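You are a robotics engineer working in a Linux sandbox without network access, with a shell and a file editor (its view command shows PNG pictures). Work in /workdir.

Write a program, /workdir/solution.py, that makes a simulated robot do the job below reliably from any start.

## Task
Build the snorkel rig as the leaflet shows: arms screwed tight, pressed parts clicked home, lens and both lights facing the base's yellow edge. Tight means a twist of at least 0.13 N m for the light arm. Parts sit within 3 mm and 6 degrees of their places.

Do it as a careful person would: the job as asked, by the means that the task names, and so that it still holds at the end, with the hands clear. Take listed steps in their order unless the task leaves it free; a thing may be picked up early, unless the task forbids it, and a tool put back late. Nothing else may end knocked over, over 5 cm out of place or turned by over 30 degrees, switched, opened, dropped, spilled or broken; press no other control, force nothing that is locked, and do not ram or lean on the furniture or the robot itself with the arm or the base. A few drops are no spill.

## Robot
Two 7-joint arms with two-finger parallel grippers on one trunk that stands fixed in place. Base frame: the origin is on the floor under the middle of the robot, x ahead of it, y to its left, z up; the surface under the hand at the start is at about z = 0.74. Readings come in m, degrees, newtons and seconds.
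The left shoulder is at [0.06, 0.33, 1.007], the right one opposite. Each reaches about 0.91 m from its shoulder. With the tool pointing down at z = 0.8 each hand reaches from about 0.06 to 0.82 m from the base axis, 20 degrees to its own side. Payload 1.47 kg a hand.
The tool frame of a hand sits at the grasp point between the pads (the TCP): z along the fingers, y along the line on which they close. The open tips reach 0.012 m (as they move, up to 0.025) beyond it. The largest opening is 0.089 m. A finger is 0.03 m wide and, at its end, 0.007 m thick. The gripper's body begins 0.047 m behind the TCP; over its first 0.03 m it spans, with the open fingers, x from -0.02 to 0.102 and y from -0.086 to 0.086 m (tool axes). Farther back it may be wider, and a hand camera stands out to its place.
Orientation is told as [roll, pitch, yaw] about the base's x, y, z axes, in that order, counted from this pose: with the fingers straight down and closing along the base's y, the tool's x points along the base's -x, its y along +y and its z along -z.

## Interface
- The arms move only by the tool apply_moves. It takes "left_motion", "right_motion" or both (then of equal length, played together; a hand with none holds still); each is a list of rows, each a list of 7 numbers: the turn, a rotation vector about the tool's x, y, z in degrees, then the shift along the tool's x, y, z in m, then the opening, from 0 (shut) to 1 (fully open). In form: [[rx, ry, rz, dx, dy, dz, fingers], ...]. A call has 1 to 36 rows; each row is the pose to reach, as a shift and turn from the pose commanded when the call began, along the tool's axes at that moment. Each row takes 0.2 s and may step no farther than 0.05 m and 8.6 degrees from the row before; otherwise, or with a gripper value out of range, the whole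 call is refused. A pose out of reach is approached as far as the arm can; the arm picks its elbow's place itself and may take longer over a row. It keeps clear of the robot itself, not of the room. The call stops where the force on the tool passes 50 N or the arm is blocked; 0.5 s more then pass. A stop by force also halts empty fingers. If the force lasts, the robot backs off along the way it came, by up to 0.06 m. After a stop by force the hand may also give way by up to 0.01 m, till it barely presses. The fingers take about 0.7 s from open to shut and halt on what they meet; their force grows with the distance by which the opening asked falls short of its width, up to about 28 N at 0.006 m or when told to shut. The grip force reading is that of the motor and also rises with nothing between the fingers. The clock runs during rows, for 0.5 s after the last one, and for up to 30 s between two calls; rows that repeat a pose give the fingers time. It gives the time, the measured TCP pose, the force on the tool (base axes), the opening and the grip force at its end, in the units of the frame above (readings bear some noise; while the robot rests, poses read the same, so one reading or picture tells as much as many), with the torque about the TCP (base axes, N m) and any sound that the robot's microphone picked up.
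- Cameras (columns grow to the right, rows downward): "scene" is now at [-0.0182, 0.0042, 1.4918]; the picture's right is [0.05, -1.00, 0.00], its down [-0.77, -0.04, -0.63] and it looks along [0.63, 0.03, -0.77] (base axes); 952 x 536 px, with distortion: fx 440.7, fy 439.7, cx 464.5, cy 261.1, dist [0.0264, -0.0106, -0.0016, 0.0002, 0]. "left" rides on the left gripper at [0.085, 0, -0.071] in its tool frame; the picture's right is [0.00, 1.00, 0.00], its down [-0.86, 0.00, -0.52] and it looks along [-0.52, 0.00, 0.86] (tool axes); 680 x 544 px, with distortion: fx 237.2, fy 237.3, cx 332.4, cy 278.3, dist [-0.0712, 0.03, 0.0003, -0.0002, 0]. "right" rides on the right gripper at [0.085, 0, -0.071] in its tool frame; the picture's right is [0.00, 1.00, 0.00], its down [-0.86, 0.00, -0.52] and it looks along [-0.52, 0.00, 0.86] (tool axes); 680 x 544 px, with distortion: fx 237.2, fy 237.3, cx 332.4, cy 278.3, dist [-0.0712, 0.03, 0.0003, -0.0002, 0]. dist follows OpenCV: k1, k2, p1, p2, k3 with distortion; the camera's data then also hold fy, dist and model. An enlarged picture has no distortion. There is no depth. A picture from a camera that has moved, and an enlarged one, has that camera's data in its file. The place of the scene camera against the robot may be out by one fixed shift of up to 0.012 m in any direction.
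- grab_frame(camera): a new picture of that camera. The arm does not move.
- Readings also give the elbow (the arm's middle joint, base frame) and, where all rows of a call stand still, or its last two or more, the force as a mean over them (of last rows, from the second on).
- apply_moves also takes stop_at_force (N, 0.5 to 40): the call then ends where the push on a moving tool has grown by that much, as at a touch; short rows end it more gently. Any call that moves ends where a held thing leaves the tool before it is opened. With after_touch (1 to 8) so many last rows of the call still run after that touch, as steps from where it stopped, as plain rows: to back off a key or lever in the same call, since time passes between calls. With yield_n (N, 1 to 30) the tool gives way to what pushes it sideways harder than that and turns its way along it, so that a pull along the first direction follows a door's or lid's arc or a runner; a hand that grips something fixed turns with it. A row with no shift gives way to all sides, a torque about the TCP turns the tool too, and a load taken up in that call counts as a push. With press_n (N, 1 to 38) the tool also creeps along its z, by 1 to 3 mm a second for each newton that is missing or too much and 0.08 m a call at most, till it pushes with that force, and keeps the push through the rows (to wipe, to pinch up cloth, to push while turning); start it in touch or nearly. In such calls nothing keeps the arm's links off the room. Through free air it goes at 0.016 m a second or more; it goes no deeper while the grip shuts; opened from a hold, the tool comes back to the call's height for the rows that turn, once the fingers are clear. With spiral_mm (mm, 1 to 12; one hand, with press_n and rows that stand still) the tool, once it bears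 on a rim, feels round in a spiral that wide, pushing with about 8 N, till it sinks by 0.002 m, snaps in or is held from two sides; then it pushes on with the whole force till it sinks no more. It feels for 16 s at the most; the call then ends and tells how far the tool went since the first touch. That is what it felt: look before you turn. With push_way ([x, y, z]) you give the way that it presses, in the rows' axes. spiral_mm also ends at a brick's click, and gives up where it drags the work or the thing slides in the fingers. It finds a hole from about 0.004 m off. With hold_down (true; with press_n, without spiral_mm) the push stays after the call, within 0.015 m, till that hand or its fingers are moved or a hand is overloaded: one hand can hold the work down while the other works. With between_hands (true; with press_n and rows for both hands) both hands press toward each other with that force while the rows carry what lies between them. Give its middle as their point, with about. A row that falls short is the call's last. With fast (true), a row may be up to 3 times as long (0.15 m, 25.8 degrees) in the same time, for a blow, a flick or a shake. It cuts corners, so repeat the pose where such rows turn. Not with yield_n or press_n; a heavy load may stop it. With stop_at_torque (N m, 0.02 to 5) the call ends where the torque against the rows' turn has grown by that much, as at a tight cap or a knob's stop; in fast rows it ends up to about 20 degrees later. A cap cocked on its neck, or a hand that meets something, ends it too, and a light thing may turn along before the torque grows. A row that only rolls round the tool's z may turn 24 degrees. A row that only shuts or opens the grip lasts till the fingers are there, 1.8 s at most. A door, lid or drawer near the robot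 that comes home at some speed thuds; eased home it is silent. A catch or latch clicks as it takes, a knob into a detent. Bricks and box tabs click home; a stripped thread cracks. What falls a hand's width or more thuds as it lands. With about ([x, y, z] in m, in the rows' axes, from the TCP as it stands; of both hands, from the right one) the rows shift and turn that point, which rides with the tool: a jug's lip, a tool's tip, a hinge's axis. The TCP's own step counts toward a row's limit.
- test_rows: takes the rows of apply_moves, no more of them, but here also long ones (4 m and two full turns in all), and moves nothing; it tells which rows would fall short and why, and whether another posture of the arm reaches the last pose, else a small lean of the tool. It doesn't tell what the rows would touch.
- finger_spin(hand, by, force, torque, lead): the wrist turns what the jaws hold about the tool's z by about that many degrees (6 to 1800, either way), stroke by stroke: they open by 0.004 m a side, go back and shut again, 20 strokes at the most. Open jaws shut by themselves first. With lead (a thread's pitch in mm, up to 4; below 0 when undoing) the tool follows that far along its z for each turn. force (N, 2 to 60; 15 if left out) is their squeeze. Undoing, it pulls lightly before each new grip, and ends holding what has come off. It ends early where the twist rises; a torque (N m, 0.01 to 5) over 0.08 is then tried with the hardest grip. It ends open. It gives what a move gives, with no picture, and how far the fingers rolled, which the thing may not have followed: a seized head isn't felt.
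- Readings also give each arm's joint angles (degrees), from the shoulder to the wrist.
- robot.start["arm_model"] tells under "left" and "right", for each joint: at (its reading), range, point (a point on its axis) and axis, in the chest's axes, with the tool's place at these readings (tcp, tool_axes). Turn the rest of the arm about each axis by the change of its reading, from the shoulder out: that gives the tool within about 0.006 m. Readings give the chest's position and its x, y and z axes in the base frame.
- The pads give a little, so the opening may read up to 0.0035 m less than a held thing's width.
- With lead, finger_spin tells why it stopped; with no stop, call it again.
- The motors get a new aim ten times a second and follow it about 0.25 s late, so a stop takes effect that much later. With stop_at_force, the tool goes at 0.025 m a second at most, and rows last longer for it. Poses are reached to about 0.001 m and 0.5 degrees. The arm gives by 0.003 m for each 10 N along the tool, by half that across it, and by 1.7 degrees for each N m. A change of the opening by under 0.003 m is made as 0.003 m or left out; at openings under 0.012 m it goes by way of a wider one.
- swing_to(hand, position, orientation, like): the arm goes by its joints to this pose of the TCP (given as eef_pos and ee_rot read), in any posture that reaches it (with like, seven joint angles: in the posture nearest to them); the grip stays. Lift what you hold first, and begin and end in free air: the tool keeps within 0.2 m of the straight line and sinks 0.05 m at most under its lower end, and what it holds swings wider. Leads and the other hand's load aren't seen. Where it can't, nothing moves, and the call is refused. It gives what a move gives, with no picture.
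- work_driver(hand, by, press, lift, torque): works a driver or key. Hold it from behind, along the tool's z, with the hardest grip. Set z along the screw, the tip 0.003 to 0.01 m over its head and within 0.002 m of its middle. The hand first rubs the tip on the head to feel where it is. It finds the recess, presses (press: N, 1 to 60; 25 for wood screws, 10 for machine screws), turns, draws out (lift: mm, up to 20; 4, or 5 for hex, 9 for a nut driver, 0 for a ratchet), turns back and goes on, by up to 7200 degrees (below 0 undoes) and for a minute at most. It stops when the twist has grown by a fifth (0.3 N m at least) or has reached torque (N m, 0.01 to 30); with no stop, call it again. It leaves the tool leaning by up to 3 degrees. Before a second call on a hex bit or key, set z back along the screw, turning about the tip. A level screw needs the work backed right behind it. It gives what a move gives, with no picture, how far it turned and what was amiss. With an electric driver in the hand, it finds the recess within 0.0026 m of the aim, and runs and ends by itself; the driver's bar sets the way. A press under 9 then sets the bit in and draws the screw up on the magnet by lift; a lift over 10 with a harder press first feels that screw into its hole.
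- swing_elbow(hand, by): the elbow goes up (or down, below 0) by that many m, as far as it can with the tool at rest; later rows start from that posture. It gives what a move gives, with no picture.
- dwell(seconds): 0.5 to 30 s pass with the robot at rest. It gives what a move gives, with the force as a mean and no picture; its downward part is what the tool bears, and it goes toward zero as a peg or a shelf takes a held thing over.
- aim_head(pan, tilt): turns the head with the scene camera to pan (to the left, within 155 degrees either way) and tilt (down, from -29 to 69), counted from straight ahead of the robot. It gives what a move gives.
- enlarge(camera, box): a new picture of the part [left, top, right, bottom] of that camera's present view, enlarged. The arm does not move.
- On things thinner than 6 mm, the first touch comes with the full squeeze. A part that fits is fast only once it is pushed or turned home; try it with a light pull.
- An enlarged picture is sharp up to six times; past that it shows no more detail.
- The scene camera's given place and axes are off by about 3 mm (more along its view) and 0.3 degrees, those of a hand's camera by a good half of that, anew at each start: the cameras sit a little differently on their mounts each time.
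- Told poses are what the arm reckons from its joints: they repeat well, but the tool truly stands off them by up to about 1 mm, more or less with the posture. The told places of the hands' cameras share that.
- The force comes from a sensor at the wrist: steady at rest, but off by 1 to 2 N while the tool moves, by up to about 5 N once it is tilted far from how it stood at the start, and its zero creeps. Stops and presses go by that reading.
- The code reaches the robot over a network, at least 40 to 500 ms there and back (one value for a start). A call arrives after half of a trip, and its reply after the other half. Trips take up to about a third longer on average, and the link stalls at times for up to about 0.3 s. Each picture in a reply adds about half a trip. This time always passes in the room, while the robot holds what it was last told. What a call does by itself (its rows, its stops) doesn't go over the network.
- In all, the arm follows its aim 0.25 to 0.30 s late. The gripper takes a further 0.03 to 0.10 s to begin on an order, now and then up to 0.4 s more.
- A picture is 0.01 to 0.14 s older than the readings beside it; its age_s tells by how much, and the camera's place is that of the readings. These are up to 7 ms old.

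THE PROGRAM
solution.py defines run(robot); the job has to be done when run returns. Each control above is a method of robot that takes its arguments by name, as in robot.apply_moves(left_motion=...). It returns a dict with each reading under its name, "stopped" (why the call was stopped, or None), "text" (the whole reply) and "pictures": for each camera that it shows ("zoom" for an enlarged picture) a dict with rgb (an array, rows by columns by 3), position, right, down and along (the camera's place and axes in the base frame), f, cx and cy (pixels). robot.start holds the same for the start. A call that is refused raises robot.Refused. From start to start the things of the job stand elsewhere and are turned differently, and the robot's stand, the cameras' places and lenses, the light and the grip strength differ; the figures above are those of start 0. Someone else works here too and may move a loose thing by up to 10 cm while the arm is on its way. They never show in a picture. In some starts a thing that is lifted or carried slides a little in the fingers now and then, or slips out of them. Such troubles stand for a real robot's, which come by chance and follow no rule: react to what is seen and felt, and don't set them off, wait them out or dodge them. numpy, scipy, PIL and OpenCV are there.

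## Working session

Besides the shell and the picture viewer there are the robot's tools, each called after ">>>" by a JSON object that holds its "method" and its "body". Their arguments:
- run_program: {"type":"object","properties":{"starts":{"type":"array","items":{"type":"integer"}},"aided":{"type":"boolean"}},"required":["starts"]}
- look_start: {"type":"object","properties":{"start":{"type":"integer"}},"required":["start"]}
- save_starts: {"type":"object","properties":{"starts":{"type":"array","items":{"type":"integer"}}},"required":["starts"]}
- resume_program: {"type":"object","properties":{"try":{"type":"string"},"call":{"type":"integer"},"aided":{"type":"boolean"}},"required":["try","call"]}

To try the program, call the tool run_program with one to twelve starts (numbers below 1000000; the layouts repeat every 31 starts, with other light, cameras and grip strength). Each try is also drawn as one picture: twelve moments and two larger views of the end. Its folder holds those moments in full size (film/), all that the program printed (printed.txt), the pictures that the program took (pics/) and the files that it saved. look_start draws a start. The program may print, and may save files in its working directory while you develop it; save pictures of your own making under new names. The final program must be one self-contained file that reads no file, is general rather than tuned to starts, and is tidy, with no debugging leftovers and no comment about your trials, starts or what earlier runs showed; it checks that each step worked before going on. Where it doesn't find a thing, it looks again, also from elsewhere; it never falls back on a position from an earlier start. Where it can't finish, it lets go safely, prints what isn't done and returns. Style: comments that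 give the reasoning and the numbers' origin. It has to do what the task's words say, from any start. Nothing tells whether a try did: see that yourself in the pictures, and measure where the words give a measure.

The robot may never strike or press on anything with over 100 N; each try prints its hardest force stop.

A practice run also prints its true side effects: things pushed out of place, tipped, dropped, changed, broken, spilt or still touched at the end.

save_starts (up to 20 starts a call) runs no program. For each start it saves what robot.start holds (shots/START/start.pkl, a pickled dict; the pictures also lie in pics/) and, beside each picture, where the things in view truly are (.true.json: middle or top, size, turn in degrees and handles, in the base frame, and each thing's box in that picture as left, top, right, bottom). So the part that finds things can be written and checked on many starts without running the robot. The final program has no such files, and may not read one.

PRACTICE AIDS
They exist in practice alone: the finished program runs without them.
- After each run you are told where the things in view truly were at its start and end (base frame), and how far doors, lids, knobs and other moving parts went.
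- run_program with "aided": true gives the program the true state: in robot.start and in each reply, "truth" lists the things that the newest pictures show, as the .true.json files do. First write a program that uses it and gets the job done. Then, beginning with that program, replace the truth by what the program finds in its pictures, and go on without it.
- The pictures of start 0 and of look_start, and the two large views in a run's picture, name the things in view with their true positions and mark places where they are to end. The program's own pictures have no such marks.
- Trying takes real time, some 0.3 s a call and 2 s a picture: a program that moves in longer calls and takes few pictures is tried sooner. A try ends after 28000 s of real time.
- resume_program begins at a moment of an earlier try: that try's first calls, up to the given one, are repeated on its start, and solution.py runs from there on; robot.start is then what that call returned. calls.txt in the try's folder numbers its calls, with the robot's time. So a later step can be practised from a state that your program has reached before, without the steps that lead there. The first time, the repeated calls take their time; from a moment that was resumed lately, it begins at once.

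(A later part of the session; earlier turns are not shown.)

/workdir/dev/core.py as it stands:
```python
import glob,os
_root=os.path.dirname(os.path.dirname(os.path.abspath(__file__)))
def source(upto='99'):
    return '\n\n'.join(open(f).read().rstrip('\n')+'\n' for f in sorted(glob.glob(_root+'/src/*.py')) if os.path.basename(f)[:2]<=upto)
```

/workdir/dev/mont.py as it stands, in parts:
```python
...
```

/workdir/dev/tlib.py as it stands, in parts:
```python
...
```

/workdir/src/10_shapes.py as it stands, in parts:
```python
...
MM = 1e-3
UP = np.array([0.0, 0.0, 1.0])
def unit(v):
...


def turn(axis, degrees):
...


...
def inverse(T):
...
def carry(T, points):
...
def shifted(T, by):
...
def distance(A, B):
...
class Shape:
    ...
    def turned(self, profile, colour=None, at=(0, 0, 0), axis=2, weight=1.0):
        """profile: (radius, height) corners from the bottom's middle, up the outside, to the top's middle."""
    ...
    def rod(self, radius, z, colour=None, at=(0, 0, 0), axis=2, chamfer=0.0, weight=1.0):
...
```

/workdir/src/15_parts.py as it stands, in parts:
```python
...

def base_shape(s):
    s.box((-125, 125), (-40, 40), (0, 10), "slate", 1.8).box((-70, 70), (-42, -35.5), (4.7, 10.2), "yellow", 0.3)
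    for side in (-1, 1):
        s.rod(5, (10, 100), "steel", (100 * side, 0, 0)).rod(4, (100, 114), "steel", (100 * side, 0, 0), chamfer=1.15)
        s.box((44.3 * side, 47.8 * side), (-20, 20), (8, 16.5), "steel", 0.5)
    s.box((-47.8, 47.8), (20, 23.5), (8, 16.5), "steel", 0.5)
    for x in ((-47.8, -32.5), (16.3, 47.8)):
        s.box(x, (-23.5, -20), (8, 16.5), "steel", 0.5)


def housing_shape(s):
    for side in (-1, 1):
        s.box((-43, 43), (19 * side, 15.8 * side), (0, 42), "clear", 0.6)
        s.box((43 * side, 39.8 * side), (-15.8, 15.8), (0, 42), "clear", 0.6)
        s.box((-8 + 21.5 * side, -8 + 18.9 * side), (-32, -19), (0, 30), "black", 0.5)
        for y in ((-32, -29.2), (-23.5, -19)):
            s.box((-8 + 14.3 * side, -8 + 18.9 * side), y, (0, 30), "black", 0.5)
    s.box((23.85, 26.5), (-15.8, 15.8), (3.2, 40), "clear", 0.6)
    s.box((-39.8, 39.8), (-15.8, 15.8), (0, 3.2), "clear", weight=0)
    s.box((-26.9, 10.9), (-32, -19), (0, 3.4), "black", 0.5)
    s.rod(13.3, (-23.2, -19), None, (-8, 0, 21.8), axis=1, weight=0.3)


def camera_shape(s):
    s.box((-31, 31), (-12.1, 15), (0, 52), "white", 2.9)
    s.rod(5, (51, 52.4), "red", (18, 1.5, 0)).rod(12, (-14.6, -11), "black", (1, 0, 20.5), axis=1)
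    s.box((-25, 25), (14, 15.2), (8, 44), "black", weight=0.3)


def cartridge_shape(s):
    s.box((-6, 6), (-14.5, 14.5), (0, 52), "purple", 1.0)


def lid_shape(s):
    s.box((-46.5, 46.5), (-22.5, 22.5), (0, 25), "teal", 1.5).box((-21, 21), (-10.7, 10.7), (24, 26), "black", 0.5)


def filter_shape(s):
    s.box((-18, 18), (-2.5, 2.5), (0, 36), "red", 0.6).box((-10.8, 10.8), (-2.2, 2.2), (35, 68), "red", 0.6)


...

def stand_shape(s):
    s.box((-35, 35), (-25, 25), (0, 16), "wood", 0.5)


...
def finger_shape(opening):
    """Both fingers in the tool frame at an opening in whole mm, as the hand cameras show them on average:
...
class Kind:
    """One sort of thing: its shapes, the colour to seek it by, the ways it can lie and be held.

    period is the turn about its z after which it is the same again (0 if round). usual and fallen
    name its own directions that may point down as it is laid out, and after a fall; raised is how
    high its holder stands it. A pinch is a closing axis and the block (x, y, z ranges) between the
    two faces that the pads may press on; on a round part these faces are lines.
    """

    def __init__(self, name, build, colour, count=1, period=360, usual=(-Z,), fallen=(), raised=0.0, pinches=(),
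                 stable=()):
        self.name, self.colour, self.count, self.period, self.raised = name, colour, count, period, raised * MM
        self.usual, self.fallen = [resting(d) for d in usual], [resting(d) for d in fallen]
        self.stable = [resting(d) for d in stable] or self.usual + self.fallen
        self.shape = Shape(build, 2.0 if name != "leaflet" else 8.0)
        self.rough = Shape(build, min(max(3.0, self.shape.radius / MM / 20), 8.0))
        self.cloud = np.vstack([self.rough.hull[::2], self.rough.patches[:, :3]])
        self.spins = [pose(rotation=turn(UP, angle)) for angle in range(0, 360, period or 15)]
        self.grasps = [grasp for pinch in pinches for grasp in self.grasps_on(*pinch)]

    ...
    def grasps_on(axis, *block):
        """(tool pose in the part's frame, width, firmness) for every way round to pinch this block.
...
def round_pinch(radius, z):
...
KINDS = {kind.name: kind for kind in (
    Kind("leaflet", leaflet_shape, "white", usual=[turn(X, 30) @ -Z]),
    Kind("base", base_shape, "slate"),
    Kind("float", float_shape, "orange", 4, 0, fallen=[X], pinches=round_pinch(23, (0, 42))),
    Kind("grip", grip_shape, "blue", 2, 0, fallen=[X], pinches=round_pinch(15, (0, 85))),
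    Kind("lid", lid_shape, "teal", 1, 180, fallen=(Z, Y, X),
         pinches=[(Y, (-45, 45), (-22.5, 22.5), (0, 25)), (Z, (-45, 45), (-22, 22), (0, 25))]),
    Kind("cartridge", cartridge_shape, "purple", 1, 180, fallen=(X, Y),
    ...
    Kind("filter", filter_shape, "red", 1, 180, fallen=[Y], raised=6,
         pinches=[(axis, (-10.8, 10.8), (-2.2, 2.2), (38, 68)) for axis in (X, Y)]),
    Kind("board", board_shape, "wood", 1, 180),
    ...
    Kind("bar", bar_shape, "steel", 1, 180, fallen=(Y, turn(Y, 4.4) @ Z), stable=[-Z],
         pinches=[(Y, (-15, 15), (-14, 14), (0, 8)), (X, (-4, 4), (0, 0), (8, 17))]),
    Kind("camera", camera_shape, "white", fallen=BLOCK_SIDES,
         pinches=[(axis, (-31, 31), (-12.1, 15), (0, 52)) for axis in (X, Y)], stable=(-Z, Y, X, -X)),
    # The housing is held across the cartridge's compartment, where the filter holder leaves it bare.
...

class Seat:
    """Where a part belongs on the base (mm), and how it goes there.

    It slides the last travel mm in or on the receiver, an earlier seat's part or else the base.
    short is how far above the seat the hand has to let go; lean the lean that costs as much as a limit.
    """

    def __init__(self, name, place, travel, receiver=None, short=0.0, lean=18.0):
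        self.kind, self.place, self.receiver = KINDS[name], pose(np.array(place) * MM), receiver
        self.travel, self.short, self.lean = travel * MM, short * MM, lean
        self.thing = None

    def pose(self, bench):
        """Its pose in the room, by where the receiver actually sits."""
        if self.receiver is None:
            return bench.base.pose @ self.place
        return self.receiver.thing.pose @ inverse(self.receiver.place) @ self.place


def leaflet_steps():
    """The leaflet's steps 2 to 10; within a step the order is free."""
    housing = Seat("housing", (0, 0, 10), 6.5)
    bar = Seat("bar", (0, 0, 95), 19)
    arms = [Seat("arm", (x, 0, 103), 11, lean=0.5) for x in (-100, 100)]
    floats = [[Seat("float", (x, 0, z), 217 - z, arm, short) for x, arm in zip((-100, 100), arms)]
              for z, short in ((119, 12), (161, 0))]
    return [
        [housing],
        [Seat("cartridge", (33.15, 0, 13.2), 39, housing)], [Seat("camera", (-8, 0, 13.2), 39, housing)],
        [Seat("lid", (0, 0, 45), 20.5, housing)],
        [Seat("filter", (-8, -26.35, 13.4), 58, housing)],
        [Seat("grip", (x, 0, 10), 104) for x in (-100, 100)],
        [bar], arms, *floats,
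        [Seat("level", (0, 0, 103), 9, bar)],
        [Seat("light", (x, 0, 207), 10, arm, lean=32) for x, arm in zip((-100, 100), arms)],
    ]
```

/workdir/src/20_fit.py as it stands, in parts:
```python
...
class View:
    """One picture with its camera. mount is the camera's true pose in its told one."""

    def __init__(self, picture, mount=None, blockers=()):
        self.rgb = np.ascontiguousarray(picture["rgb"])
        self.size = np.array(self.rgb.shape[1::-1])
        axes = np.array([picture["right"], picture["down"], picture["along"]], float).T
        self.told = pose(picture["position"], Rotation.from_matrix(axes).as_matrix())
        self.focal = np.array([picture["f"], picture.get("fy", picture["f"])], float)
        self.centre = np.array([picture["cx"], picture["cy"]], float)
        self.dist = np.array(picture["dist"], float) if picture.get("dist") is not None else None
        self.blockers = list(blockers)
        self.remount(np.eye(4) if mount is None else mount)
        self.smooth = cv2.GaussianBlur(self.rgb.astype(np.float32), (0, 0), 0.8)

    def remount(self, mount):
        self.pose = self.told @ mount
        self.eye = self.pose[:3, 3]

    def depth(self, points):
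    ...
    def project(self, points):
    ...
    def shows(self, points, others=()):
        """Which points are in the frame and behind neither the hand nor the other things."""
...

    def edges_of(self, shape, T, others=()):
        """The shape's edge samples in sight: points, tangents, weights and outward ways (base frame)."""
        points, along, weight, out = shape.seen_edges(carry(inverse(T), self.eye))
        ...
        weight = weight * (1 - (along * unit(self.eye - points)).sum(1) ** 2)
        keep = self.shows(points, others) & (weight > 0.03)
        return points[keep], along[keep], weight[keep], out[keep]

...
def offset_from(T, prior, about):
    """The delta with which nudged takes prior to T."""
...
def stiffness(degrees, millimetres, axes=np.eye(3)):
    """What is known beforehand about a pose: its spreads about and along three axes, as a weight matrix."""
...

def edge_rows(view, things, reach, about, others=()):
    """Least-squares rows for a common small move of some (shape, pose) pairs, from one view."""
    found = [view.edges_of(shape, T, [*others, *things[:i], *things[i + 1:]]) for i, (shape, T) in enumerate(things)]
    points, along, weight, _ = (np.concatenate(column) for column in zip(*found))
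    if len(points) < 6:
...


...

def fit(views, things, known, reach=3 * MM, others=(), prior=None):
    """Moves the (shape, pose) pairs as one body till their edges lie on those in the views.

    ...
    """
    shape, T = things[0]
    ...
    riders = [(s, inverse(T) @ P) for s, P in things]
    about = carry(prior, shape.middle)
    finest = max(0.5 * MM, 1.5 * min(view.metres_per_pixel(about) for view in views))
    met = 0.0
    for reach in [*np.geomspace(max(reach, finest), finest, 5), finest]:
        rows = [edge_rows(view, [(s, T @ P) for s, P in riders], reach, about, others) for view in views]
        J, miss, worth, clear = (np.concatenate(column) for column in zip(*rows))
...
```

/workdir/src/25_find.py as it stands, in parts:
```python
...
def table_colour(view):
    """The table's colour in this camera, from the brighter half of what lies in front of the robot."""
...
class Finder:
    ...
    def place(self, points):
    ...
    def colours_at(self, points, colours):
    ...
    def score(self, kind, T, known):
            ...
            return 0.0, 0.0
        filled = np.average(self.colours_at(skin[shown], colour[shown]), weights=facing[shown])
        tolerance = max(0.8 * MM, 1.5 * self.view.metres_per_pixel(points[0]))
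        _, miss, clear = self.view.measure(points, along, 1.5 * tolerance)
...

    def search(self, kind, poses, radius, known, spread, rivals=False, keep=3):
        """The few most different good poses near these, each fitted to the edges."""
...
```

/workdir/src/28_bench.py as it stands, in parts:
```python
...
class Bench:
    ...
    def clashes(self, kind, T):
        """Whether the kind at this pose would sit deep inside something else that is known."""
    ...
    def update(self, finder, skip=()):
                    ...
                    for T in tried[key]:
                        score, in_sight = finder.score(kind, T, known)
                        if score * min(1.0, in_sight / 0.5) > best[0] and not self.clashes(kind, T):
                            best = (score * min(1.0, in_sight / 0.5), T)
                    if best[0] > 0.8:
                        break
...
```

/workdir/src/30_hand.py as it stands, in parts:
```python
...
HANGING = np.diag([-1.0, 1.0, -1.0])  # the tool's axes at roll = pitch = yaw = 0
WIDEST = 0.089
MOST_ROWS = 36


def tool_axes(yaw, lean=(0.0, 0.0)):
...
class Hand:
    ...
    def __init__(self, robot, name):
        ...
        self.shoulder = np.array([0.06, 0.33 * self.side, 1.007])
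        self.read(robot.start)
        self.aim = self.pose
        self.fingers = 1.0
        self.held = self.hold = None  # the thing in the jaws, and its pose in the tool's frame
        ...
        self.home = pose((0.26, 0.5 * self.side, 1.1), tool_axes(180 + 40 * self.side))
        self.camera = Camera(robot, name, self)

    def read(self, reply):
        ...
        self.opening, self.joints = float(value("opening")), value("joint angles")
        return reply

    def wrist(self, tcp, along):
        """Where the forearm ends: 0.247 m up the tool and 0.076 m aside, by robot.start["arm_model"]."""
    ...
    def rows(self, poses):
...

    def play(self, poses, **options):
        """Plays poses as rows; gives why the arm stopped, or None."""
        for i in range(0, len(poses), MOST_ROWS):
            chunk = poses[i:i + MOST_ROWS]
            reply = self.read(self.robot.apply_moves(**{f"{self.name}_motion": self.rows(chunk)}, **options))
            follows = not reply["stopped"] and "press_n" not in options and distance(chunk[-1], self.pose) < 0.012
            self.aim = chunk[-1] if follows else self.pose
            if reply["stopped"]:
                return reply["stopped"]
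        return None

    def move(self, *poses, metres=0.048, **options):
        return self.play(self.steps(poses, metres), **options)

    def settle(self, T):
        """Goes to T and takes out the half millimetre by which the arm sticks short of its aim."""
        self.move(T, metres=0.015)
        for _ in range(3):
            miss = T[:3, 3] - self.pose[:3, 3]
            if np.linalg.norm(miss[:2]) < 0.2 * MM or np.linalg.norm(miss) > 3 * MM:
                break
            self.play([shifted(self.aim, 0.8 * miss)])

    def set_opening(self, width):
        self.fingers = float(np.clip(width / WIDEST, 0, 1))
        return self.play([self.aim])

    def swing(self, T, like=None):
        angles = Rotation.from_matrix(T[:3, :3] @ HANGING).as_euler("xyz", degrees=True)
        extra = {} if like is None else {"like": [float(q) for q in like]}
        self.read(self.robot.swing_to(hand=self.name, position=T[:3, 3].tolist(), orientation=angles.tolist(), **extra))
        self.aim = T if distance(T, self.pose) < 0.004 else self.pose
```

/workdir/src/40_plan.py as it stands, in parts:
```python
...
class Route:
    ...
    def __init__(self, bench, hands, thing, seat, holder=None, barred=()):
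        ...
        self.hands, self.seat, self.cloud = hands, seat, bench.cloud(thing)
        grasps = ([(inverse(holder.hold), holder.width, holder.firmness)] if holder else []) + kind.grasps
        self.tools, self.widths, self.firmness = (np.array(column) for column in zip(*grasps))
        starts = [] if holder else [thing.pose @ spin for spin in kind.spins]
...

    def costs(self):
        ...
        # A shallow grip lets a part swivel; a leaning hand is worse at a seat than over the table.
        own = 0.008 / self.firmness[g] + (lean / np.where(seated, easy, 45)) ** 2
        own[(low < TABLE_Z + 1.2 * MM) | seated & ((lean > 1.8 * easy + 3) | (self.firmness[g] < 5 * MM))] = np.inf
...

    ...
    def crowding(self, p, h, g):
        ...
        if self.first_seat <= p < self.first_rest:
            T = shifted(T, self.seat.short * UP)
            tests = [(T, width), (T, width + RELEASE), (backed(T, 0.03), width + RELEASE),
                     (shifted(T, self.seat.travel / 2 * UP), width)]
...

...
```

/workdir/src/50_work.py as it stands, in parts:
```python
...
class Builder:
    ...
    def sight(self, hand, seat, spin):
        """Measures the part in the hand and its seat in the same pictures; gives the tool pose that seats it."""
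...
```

View /workdir/pics/m.png

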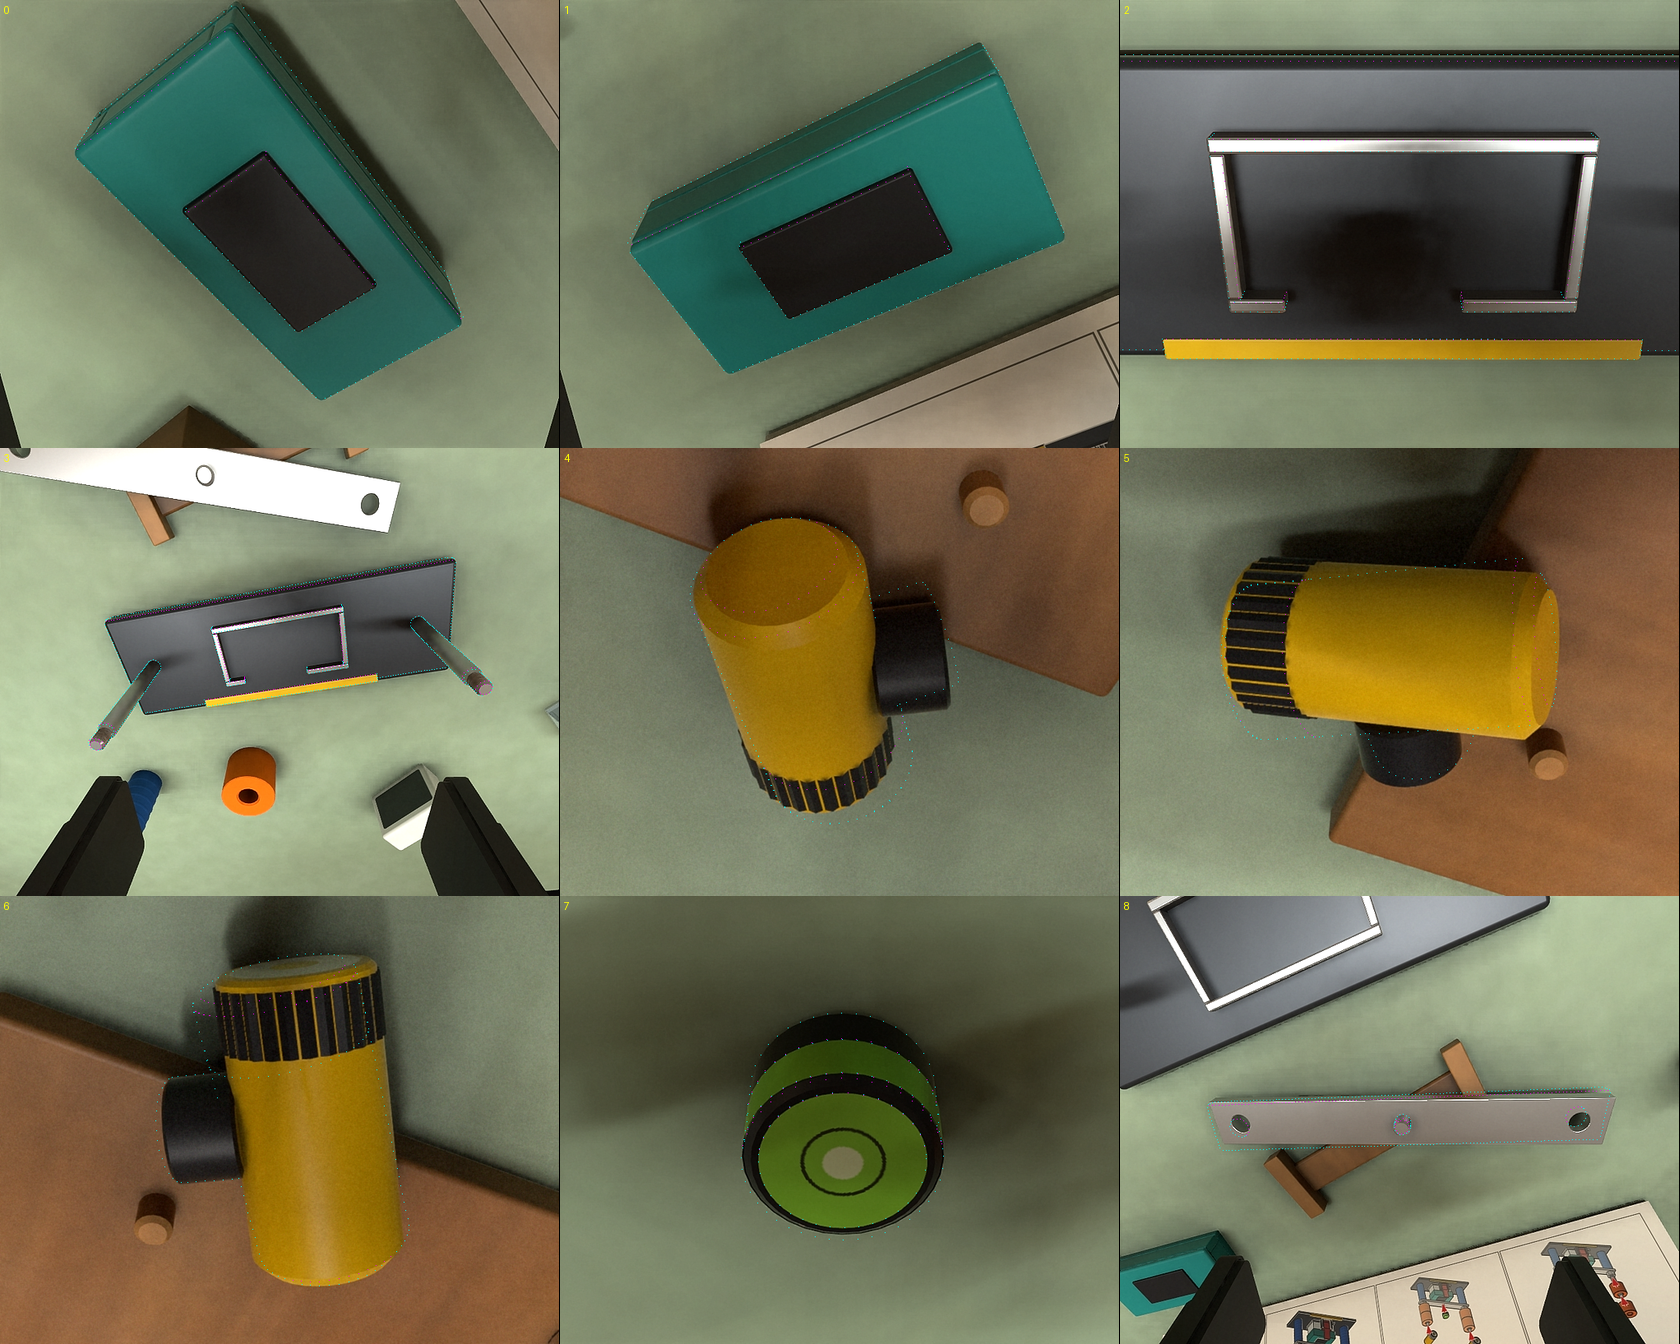

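```bash
cd /workdir && python3 - <<'E'
import re
def sub(f,*pairs):
    s=open(f).read()
    for a,b in zip(pairs[::2],pairs[1::2]):
        assert s.count(a)==1,(f,a,s.count(a)); s=s.replace(a,b)
    open(f,'w').write(s)
open('dev/ed.py','w').write('''def sub(f,*pairs):
    f='/workdir/'+f; s=open(f).read()
    for a,b in zip(pairs[::2],pairs[1::2]):
        assert s.count(a)==1,(f,a,s.count(a)); s=s.replace(a,b)
    open(f,'w').write(s)
def between(f,a,b,new):
    """replace from a up to (not including) b"""
    f='/workdir/'+f; s=open(f).read(); assert s.count(a)==1,(a,s.count(a)); i=s.index(a); j=s.index(b,i+1) if b else len(s)
    open(f,'w').write(s[:i]+new+s[j:])
''')
exec(open('dev/ed.py').read())
between('src/15_parts.py','def base_shape','def stand_shape','''def base_shape(s):
    s.box((-125, 125), (-40, 40), (0, 10), "slate", 1.5).box((-70, 70), (-42, -35.5), (4.7, 10.2), "yellow", 0.3)
    for side in (-1, 1):
        s.rod(5, (10, 100), "steel", (100 * side, 0, 0)).rod(4, (100, 114), "steel", (100 * side, 0, 0), chamfer=1.15)
        s.box((44.2 * side, 47.2 * side), (-20.2, 20.2), (8, 17), "steel", 0.3)
    s.box((-47.2, 47.2), (20.2, 23.2), (8, 17), "steel", 0.3)
    for x in ((-47.2, -32.5), (16.5, 47.2)):
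        s.box(x, (-23.2, -20.2), (8, 17), "steel", 0.3)


def housing_shape(s):
    for side in (-1, 1):
        s.box((-43, 43), (19 * side, 15.8 * side), (0, 42), "clear", 0.4)
        s.box((43 * side, 39.8 * side), (-15.8, 15.8), (0, 42), "clear", 0.4)
        s.box((-8 + 21.4 * side, -8 + 19.2 * side), (-32, -19), (0, 30), "black", 0.3)
        for y in ((-32, -29.6), (-23.6, -19)):
            s.box((-8 + 14.5 * side, -8 + 19.2 * side), y, (0, 30), "black", 0.3)
    s.box((23.85, 26.5), (-15.8, 15.8), (3.2, 40), "clear", 0.4)
    s.box((-39.8, 39.8), (-15.8, 15.8), (0, 3.2), "clear", weight=0)
    s.box((-27.2, 11.2), (-32, -19), (0, 3.2), "black", 0.3)
    s.rod(14.2, (-23.5, -19), None, (-8, 0, 21), axis=1, weight=0.3)


def camera_shape(s):
    s.box((-31, 31), (-12.1, 15), (0, 52), "white", 2.9)
    s.rod(5, (51, 52.4), "red", (18, 1.5, 0)).rod(11.3, (-14.6, -11), "black", (1.5, 0, 20), axis=1)
    s.box((-25, 25), (14, 15.2), (8, 44), "black", weight=0.3)


def cartridge_shape(s):
    s.box((-6, 6), (-14.5, 14.5), (0, 52), "purple", 1.2)


def lid_shape(s):
    s.box((-46.7, 46.7), (-22.7, 22.7), (0, 22.8), "teal", 1.0)
    s.box((-21.5, 21.5), (-11.6, 11.6), (22, 25.7), "black", 0.3)


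def filter_shape(s):
    s.box((-18, 18), (-2.5, 2.5), (0, 36), "red", 0.5).box((-10.9, 10.9), (-2.3, 2.3), (35, 68), "red", 0.5)


def grip_shape(s):
    s.turned([(0, 0), (5.5, 0), (14.6, 0), (14.6, 85), (5.5, 85), (0, 85)], "blue")


def bar_shape(s):
    s.box((-116, 116), (-14, 14), (0, 8), "steel", 0.7).rod(4.9, (8, 17), "steel", chamfer=0.8)
    for x in (-100, 100):
        s.rod(5.9, (7.9, 8.05), None, (x, 0, 0))


def arm_shape(s):
    s.rod(13, (0, 16)).rod(7.8, (16, 103.5), "black").rod(5, (103.5, 114), "steel", chamfer=1.2)


def float_shape(s):
    s.turned([(0, 0), (22, 0), (23, 1), (23, 41), (22, 42), (9.8, 42), (8.6, 40.8), (0, 40.8)], "orange")


def level_shape(s):
    s.rod(13.2, (0, 7), "black").rod(13.1, (7, 15), "green").rod(13.2, (15, 16.5)).rod(11, (16.4, 16.7), "green")


def light_shape(s):
    barrel = [(0, -30.5), (14.4, -30.5), (16, -29), (16, 28), (13, 31), (0, 31)]
    s.turned(barrel, "yellow", (0, 0, 29), axis=1).rod(16.4, (-29, -16), "black", (0, 0, 29), axis=1)
    s.rod(11, (0, 20), "black")


''')
sub('src/15_parts.py',
 '''    two faces that the pads may press on; on a round part these faces are lines.
''','''    two faces that the pads may press on; on a round part these faces are lines. The first is the best.
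''',
 "self.grasps = [grasp for pinch in pinches for grasp in self.grasps_on(*pinch)]",
 "self.grasps = [(*grasp, rank) for rank, pinch in enumerate(pinches) for grasp in self.grasps_on(*pinch)]",
 "pinches=round_pinch(15, (0, 85))","pinches=round_pinch(14.6, (0, 85))",
 "[(Y, (-45, 45), (-22.5, 22.5), (0, 25)), (Z, (-45, 45), (-22, 22), (0, 25))]","[(Y, (-45, 45), (-22.7, 22.7), (0, 23)), (Z, (-45, 45), (-22, 22), (0, 25))]",
 "(-10.8, 10.8), (-2.2, 2.2), (38, 68)) for axis in (X, Y)]","(-10.9, 10.9), (-2.3, 2.3), (38, 68)) for axis in (Y, X)]",
 "(X, (-4, 4), (0, 0), (8, 17))","(X, (-4.9, 4.9), (0, 0), (8, 17))",
 "(-31, 31), (-12.1, 15), (0, 52)) for axis in (X, Y)]","(-31, 31), (-15, 15), (0, 52)) for axis in (Y, X)]")
between('src/15_parts.py','class Seat:',None,'''class Seat:
    """Where a part belongs on the base (mm), and how it goes there.

    It slides the last travel mm in or on the receiver, an earlier seat's part or else the base, and
    then rests, is pressed or is screwed. The receiver's edges within span mm of the mouths (in the
    part's frame) are what the hand aims by. lean is the hand's lean that costs as much as a limit.
    """

    def __init__(self, name, place, travel, span, receiver=None, fixing=None, lean=18.0, mouths=None):
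        self.kind, self.place, self.receiver = KINDS[name], pose(np.array(place) * MM), receiver
        self.travel, self.span, self.fixing, self.lean = travel * MM, span * MM, fixing, lean
        self.mouths = np.array(mouths or [(0, 0, travel)]) * MM
        self.thing = None

    def pose(self, bench):
        """Its pose in the room, by where the receiver actually sits."""
        if self.receiver is None:
            return bench.base.pose @ self.place
        return self.receiver.thing.pose @ inverse(self.receiver.place) @ self.place

    def zone(self, bench):
        return carry(self.pose(bench), self.mouths), self.span


def leaflet_seats():
    """The seats of the leaflet's steps 2 to 10, in its order."""
    posts = (-100, 100)
    housing = Seat("housing", (0, 0, 10.5), 6.5, 60, fixing="press")
    bar = Seat("bar", (0, 0, 95), 19, 25, mouths=[(x, 0, 19) for x in posts])
    arms = [Seat("arm", (x, 0, 103), 11, 25, fixing="screw", lean=0.5) for x in posts]
    return [
        housing,
        Seat("cartridge", (33.15, 0, 14.3), 38.5, 35, housing),
        Seat("camera", (-8, 0, 14.3), 38.5, 45, housing),
        Seat("lid", (0, 0, 46.5), 20, 55, housing, "press"),
        Seat("filter", (-8, -26.6, 13.7), 56, 32, housing, mouths=[(0, 0, 27)]),
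        *(Seat("grip", (x, 0, 10), 104, 30) for x in posts),
        bar,
        *arms,
        *(Seat("float", (x, 0, z), 217 - z, 40, arm) for z in (119, 161) for x, arm in zip(posts, arms)),
        Seat("level", (0, 0, 103), 9, 30, bar, "press"),
        *(Seat("light", (x, 0, 206.5), 10.5, 20, arm, "press", lean=32) for x, arm in zip(posts, arms)),
    ]
''')
sub('src/20_fit.py',
 '''    """One picture with its camera. mount is the camera's true pose in its told one."""

    def __init__(self, picture, mount=None, blockers=()):''','''    """One picture with its camera, at its told pose unless a better one is known."""

    def __init__(self, picture, where=None, blockers=()):''',
 "        self.told = pose(picture","        told = pose(picture",
 '''        self.blockers = list(blockers)
        self.remount(np.eye(4) if mount is None else mount)
''','''        self.place(told if where is None else where, blockers)
''',
 '''    def remount(self, mount):
        self.pose = self.told @ mount
        self.eye = self.pose[:3, 3]
''','''    def place(self, where, blockers=()):
        """Sets the camera's pose, and the (shape, pose) pairs that stand in its way."""
        self.pose, self.eye, self.blockers = where, where[:3, 3], list(blockers)
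        return self
''',
 '''    def edges_of(self, shape, T, others=()):
        """The shape's edge samples in sight: points, tangents, weights and outward ways (base frame)."""''',
 '''    def edges_of(self, shape, T, others=(), zone=None):
        """The shape's edge samples in sight: points, tangents, weights and outward ways (base frame).

        With a zone, (centres, radius), only those that lie in it.
        """''',
 '''        keep = self.shows(points, others) & (weight > 0.03)
''','''        keep = weight > 0.03
        if zone:
            keep &= np.linalg.norm(points[:, None] - zone[0], axis=2).min(1) < zone[1]
        keep[keep] = self.shows(points[keep], others)
''',
 "def edge_rows(view, things, reach, about, others=()):","def edge_rows(view, things, reach, about, others, zone):",
 "    found = [view.edges_of(shape, T, [*others, *things[:i], *things[i + 1:]]) for i, (shape, T) in enumerate(things)]",
 "    found = [view.edges_of(*thing, [*others, *things[:i], *things[i + 1:]], zone) for i, thing in enumerate(things)]",
 "others=(), prior=None):","others=(), prior=None, zone=None):",
 "    about = carry(prior, shape.middle)\n","    about = zone[0].mean(0) if zone else carry(prior, shape.middle)\n",
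 "reach, about, others) for view in views]","reach, about, others, zone) for view in views]")
sub('src/25_find.py',
 '''        filled = np.average(self.colours_at(skin[shown], colour[shown]), weights=facing[shown])
''','''        # Each colour counts by the root of its area, since the small patches tell a part's front from its back.
        area = np.bincount(colour[shown], facing[shown])[colour[shown]]
        filled = np.average(self.colours_at(skin[shown], colour[shown]), weights=facing[shown] / np.sqrt(area))
''',
 '''    def search(self,''','''    def rating(self, kind, T, known):
        """The score, marked down where less than half of the thing is in sight."""
        score, in_sight = self.score(kind, T, known)
        return score * min(1.0, in_sight / 0.5)

    def search(self,''')
sub('src/28_bench.py',
 '''                        score, in_sight = finder.score(kind, T, known)
                        if score * min(1.0, in_sight / 0.5) > best[0] and not self.clashes(kind, T):
                            best = (score * min(1.0, in_sight / 0.5), T)
''','''                        rating = finder.rating(kind, T, known)
                        if rating > best[0] and not self.clashes(kind, T):
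                            best = (rating, T)
''')
sub('src/40_plan.py',
 "holder.width, holder.firmness)] if holder","holder.width, holder.firmness, 0)] if holder",
 "self.tools, self.widths, self.firmness = (","self.tools, self.widths, self.firmness, self.ranks = (",
 "own = 0.008 / self.firmness[g] + (lean","own = 0.008 / self.firmness[g] + 0.5 * self.ranks[g] + (lean",
 "            T = shifted(T, self.seat.short * UP)\n","")
E
cat > src/29_camera.py <<'E'
# ----------------------------------------------------------------------------------------------
# The cameras
# ----------------------------------------------------------------------------------------------

class Camera:
    """What the head's and the hands' cameras have in common."""

    def __init__(self, robot, name, picture):
        self.robot, self.name = robot, name
        self.whole = View(picture)
        self.table_rgb = table_colour(self.whole)

    def frame(self):
        """The camera as it stands now, to tell what it would show."""
        return self.whole

    def box(self, points):
        """The frame-shaped part of the picture that holds these points, for an enlargement of up to 5."""
        frame = self.frame()
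        uv = np.clip(frame.project(points), 0, frame.size)
        half = np.clip((np.ptp(uv, axis=0) / frame.size).max(), 0.2, 1) * frame.size / 2
        middle = np.clip((uv.min(0) + uv.max(0)) / 2, half, frame.size - half)
        return np.r_[middle - half, middle + half]

    def enlarged(self, box):
        return self.robot.enlarge(camera=self.name, box=[int(round(b)) for b in box])["pictures"]["zoom"]

    def view(self, picture):
        frame = self.frame()
        return View(picture, frame.pose, frame.blockers)

    def look(self, points, margin=0.0):
        """An enlarged view of these points and so much round them."""
        return self.view(self.enlarged(self.box(np.vstack([points + way * margin for way in (X, Y, -X, -Y)]))))

    def panorama(self, points):
        """One view of these points at a finer grain than a single picture has, joined from four."""
        box = self.box(points).reshape(2, 2)
        cuts, overlap = np.linspace(*box, 3), 0.03 * (box[1] - box[0])
        tiles = [[(cuts[i, 0], cuts[j, 1]) - overlap, (cuts[i + 1, 0], cuts[j + 1, 1]) + overlap]
                 for i in (0, 1) for j in (0, 1)]
        pictures = [self.enlarged(np.clip(tile, 0, self.whole.size).ravel()) for tile in tiles]
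        f = np.mean([p["f"] for p in pictures])
        corners = np.array([(np.array(corner) - (p["cx"], p["cy"])) / p["f"]
                            for p in pictures for corner in ((0, 0), p["rgb"].shape[1::-1])]) * f
        centre, size = -corners.min(0), tuple(int(n) for n in np.ptp(corners, axis=0))
        rgb = np.zeros((*size[::-1], 3), np.uint8)
        for p in pictures:
            k = f / p["f"]
            warp = np.array([[k, 0, centre[0] - k * p["cx"]], [0, k, centre[1] - k * p["cy"]]])
            cv2.warpAffine(np.ascontiguousarray(p["rgb"]), warp, size, rgb, cv2.INTER_LINEAR, cv2.BORDER_TRANSPARENT)
        return self.view(dict(pictures[0], rgb=rgb, f=f, fy=f, cx=centre[0], cy=centre[1]))


class HandCamera(Camera):
    def __init__(self, hand):
        super().__init__(hand.robot, hand.name, hand.robot.start["pictures"][hand.name])
        self.hand = hand
        # Its place in the tool's frame as the robot's description gives it; it looks inward by 31.15 degrees.
        self.on_tool = pose((0.085, 0, -0.071), turn(Y, -31.15) @ np.array([Y, -X, Z]).T)

    def frame(self, tool=None):
        tool = self.hand.aim if tool is None else tool
        return self.whole.place(tool @ self.on_tool, [(finger_shape(round(self.hand.opening / MM)), tool)])

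    def calibrate(self):
        """Finds how the camera truly sits from its own open fingers, which is what it has to guide.

        The spreads are those told for a hand camera's mount: 0.17 degrees, most shift along its view.
        """
        tool, fingers = self.hand.aim, finger_shape(round(self.hand.opening / MM))
        tips = fingers.rims[fingers.rims[:, 13] > 0, :3]
        views = [self.look(carry(tool, tips[side * tips[:, 1] > 0]), 0.005) for side in (-1, 1)]
        for view in views:
            view.blockers = []
        T, met = fit(views, [(fingers, tool)], stiffness(0.17, (1.1, 1.1, 1.8), views[0].pose[:3, :3]), 4 * MM)
        if met > 0.3:
            self.on_tool = inverse(T) @ tool @ self.on_tool
        return met
E
python3 - <<'E'
exec(open('/workdir/dev/ed.py').read())
sub('src/30_hand.py',
'''MOST_ROWS = 36
''','''MOST_ROWS = 36
GIVE = np.array([0.15, 0.15, 0.3]) * MM  # for each newton, along the tool's axes, as the robot's description has it
''',
'''        self.read(robot.start)
        self.aim = self.pose
''','''        self.heard = []
        self.read(robot.start)
        # The commanded pose. The arm follows it more closely than the readings' noise of 0.3 mm.
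        self.aim = self.pose
        self.unloaded = self.force
''',
"Camera(robot, name, self)","HandCamera(self)",
'''        return reply

    def wrist''','''        if reply.get("heard"):
            self.heard.append(str(reply["heard"]))
        return reply

    def wrist''')
between('src/30_hand.py','    def play(','    def swing(','''    def play(self, poses, **options):
        """Plays poses as rows; gives why the arm stopped, or None."""
        for i in range(0, len(poses), MOST_ROWS):
            chunk = poses[i:i + MOST_ROWS]
            reply = self.read(self.robot.apply_moves(**{f"{self.name}_motion": self.rows(chunk)}, **options))
            if reply["stopped"]:
                self.aim = self.pose
                return reply["stopped"]
            self.aim = chunk[-1]
        return None

    def move(self, *poses, metres=0.048):
        """Moves through free air; the last row is repeated so that the arm is at rest for a picture."""
        steps = self.steps(poses, metres)
        return self.play([*steps, steps[-1]])

    def feel(self, by, metres=0.002):
        """Shifts straight by a vector till the hand touches something; tells whether it did.

        A stop comes 0.25 s late, so at 2 mm a row a touch of 4 N peaks at some 12 N.
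        """
        start, n = self.aim, int(np.ceil(np.linalg.norm(by) / metres))
        stopped = self.play([shifted(start, by * t) for t in np.arange(1, n + 1) / n], stop_at_force=4)
        if stopped and "row's line" in stopped:
            self.aim = shifted(start, unit(by) * (unit(by) @ (self.pose - start)[:3, 3]))
        return bool(stopped)

    def load(self):
        return self.force - self.unloaded

    def bear(self, push):
        """One step toward pushing straight down with this force.

        A plain push would also shove sideways by half as much, since the arm gives unevenly.
        """
        axes = self.aim[:3, :3]
        self.play([shifted(self.aim, axes @ (GIVE * ((self.load() - push * UP) @ axes)))] * 2)

    def set_opening(self, width):
        self.fingers = float(np.clip(width / WIDEST, 0, 1))
        return self.play([self.aim])

''')
sub('src/30_hand.py',"        self.aim = T if distance(T, self.pose) < 0.004 else self.pose\n","        self.aim = self.pose\n")
E
```

```text
(no output)
```

```bash
cd /workdir && python3 - <<'E'
exec(open('/workdir/dev/tlib.py').read()); exec(core.source('30'))
np.set_printoptions(suppress=True,linewidth=200,precision=2)
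NOM=pose((0.085, 0, -0.071), turn(Y, -31.15) @ np.array([Y, -X, Z]).T)
R=[]
for s in list(range(20))+list(range(31,39)):
    d=pickle.load(open(f'shots/{s}/start.pkl','rb'))
    for h in('left','right'):
        E=pose(d[h+'_eef_pos'],Rotation.from_euler('xyz',d[h+'_ee_rot'],degrees=True).as_matrix()@HANGING); v=View(d['pictures'][h])
        x=offset_from(inverse(E)@v.pose,NOM,NOM[:3,3]); v.place(NOM)
        T,met=fit([v],[(finger_shape(89),np.eye(4))],stiffness(.17,(1.1,1.1,1.8),NOM[:3,:3]),4*MM); y=offset_from(inverse(T)@NOM,NOM,NOM[:3,3])
        R.append(np.r_[np.degrees(x[:3]),x[3:]*1e3,np.degrees(y[:3]),y[3:]*1e3,met,v.focal[0]])
R=np.array(R); print(R.mean(0)); print(R.std(0)); print(R.min(0)); print(R.max(0))
E
```

```text
[  0.01   0.    -0.01   0.04  -0.12  -0.23  -0.01  -0.    -0.01  -0.17   0.2   -0.07   0.7  237.2 ]
[0.05 0.06 0.06 0.89 0.91 0.58 0.05 0.01 0.05 1.39 0.85 1.57 0.04 0.  ]
[ -0.1   -0.16  -0.18  -1.73  -1.6   -1.45  -0.12  -0.03  -0.09  -3.09  -1.47  -3.07   0.4  237.2 ]
[  0.13   0.15   0.09   1.7    1.9    0.6    0.11   0.04   0.13   4.77   2.08   3.31   0.74 237.2 ]
```

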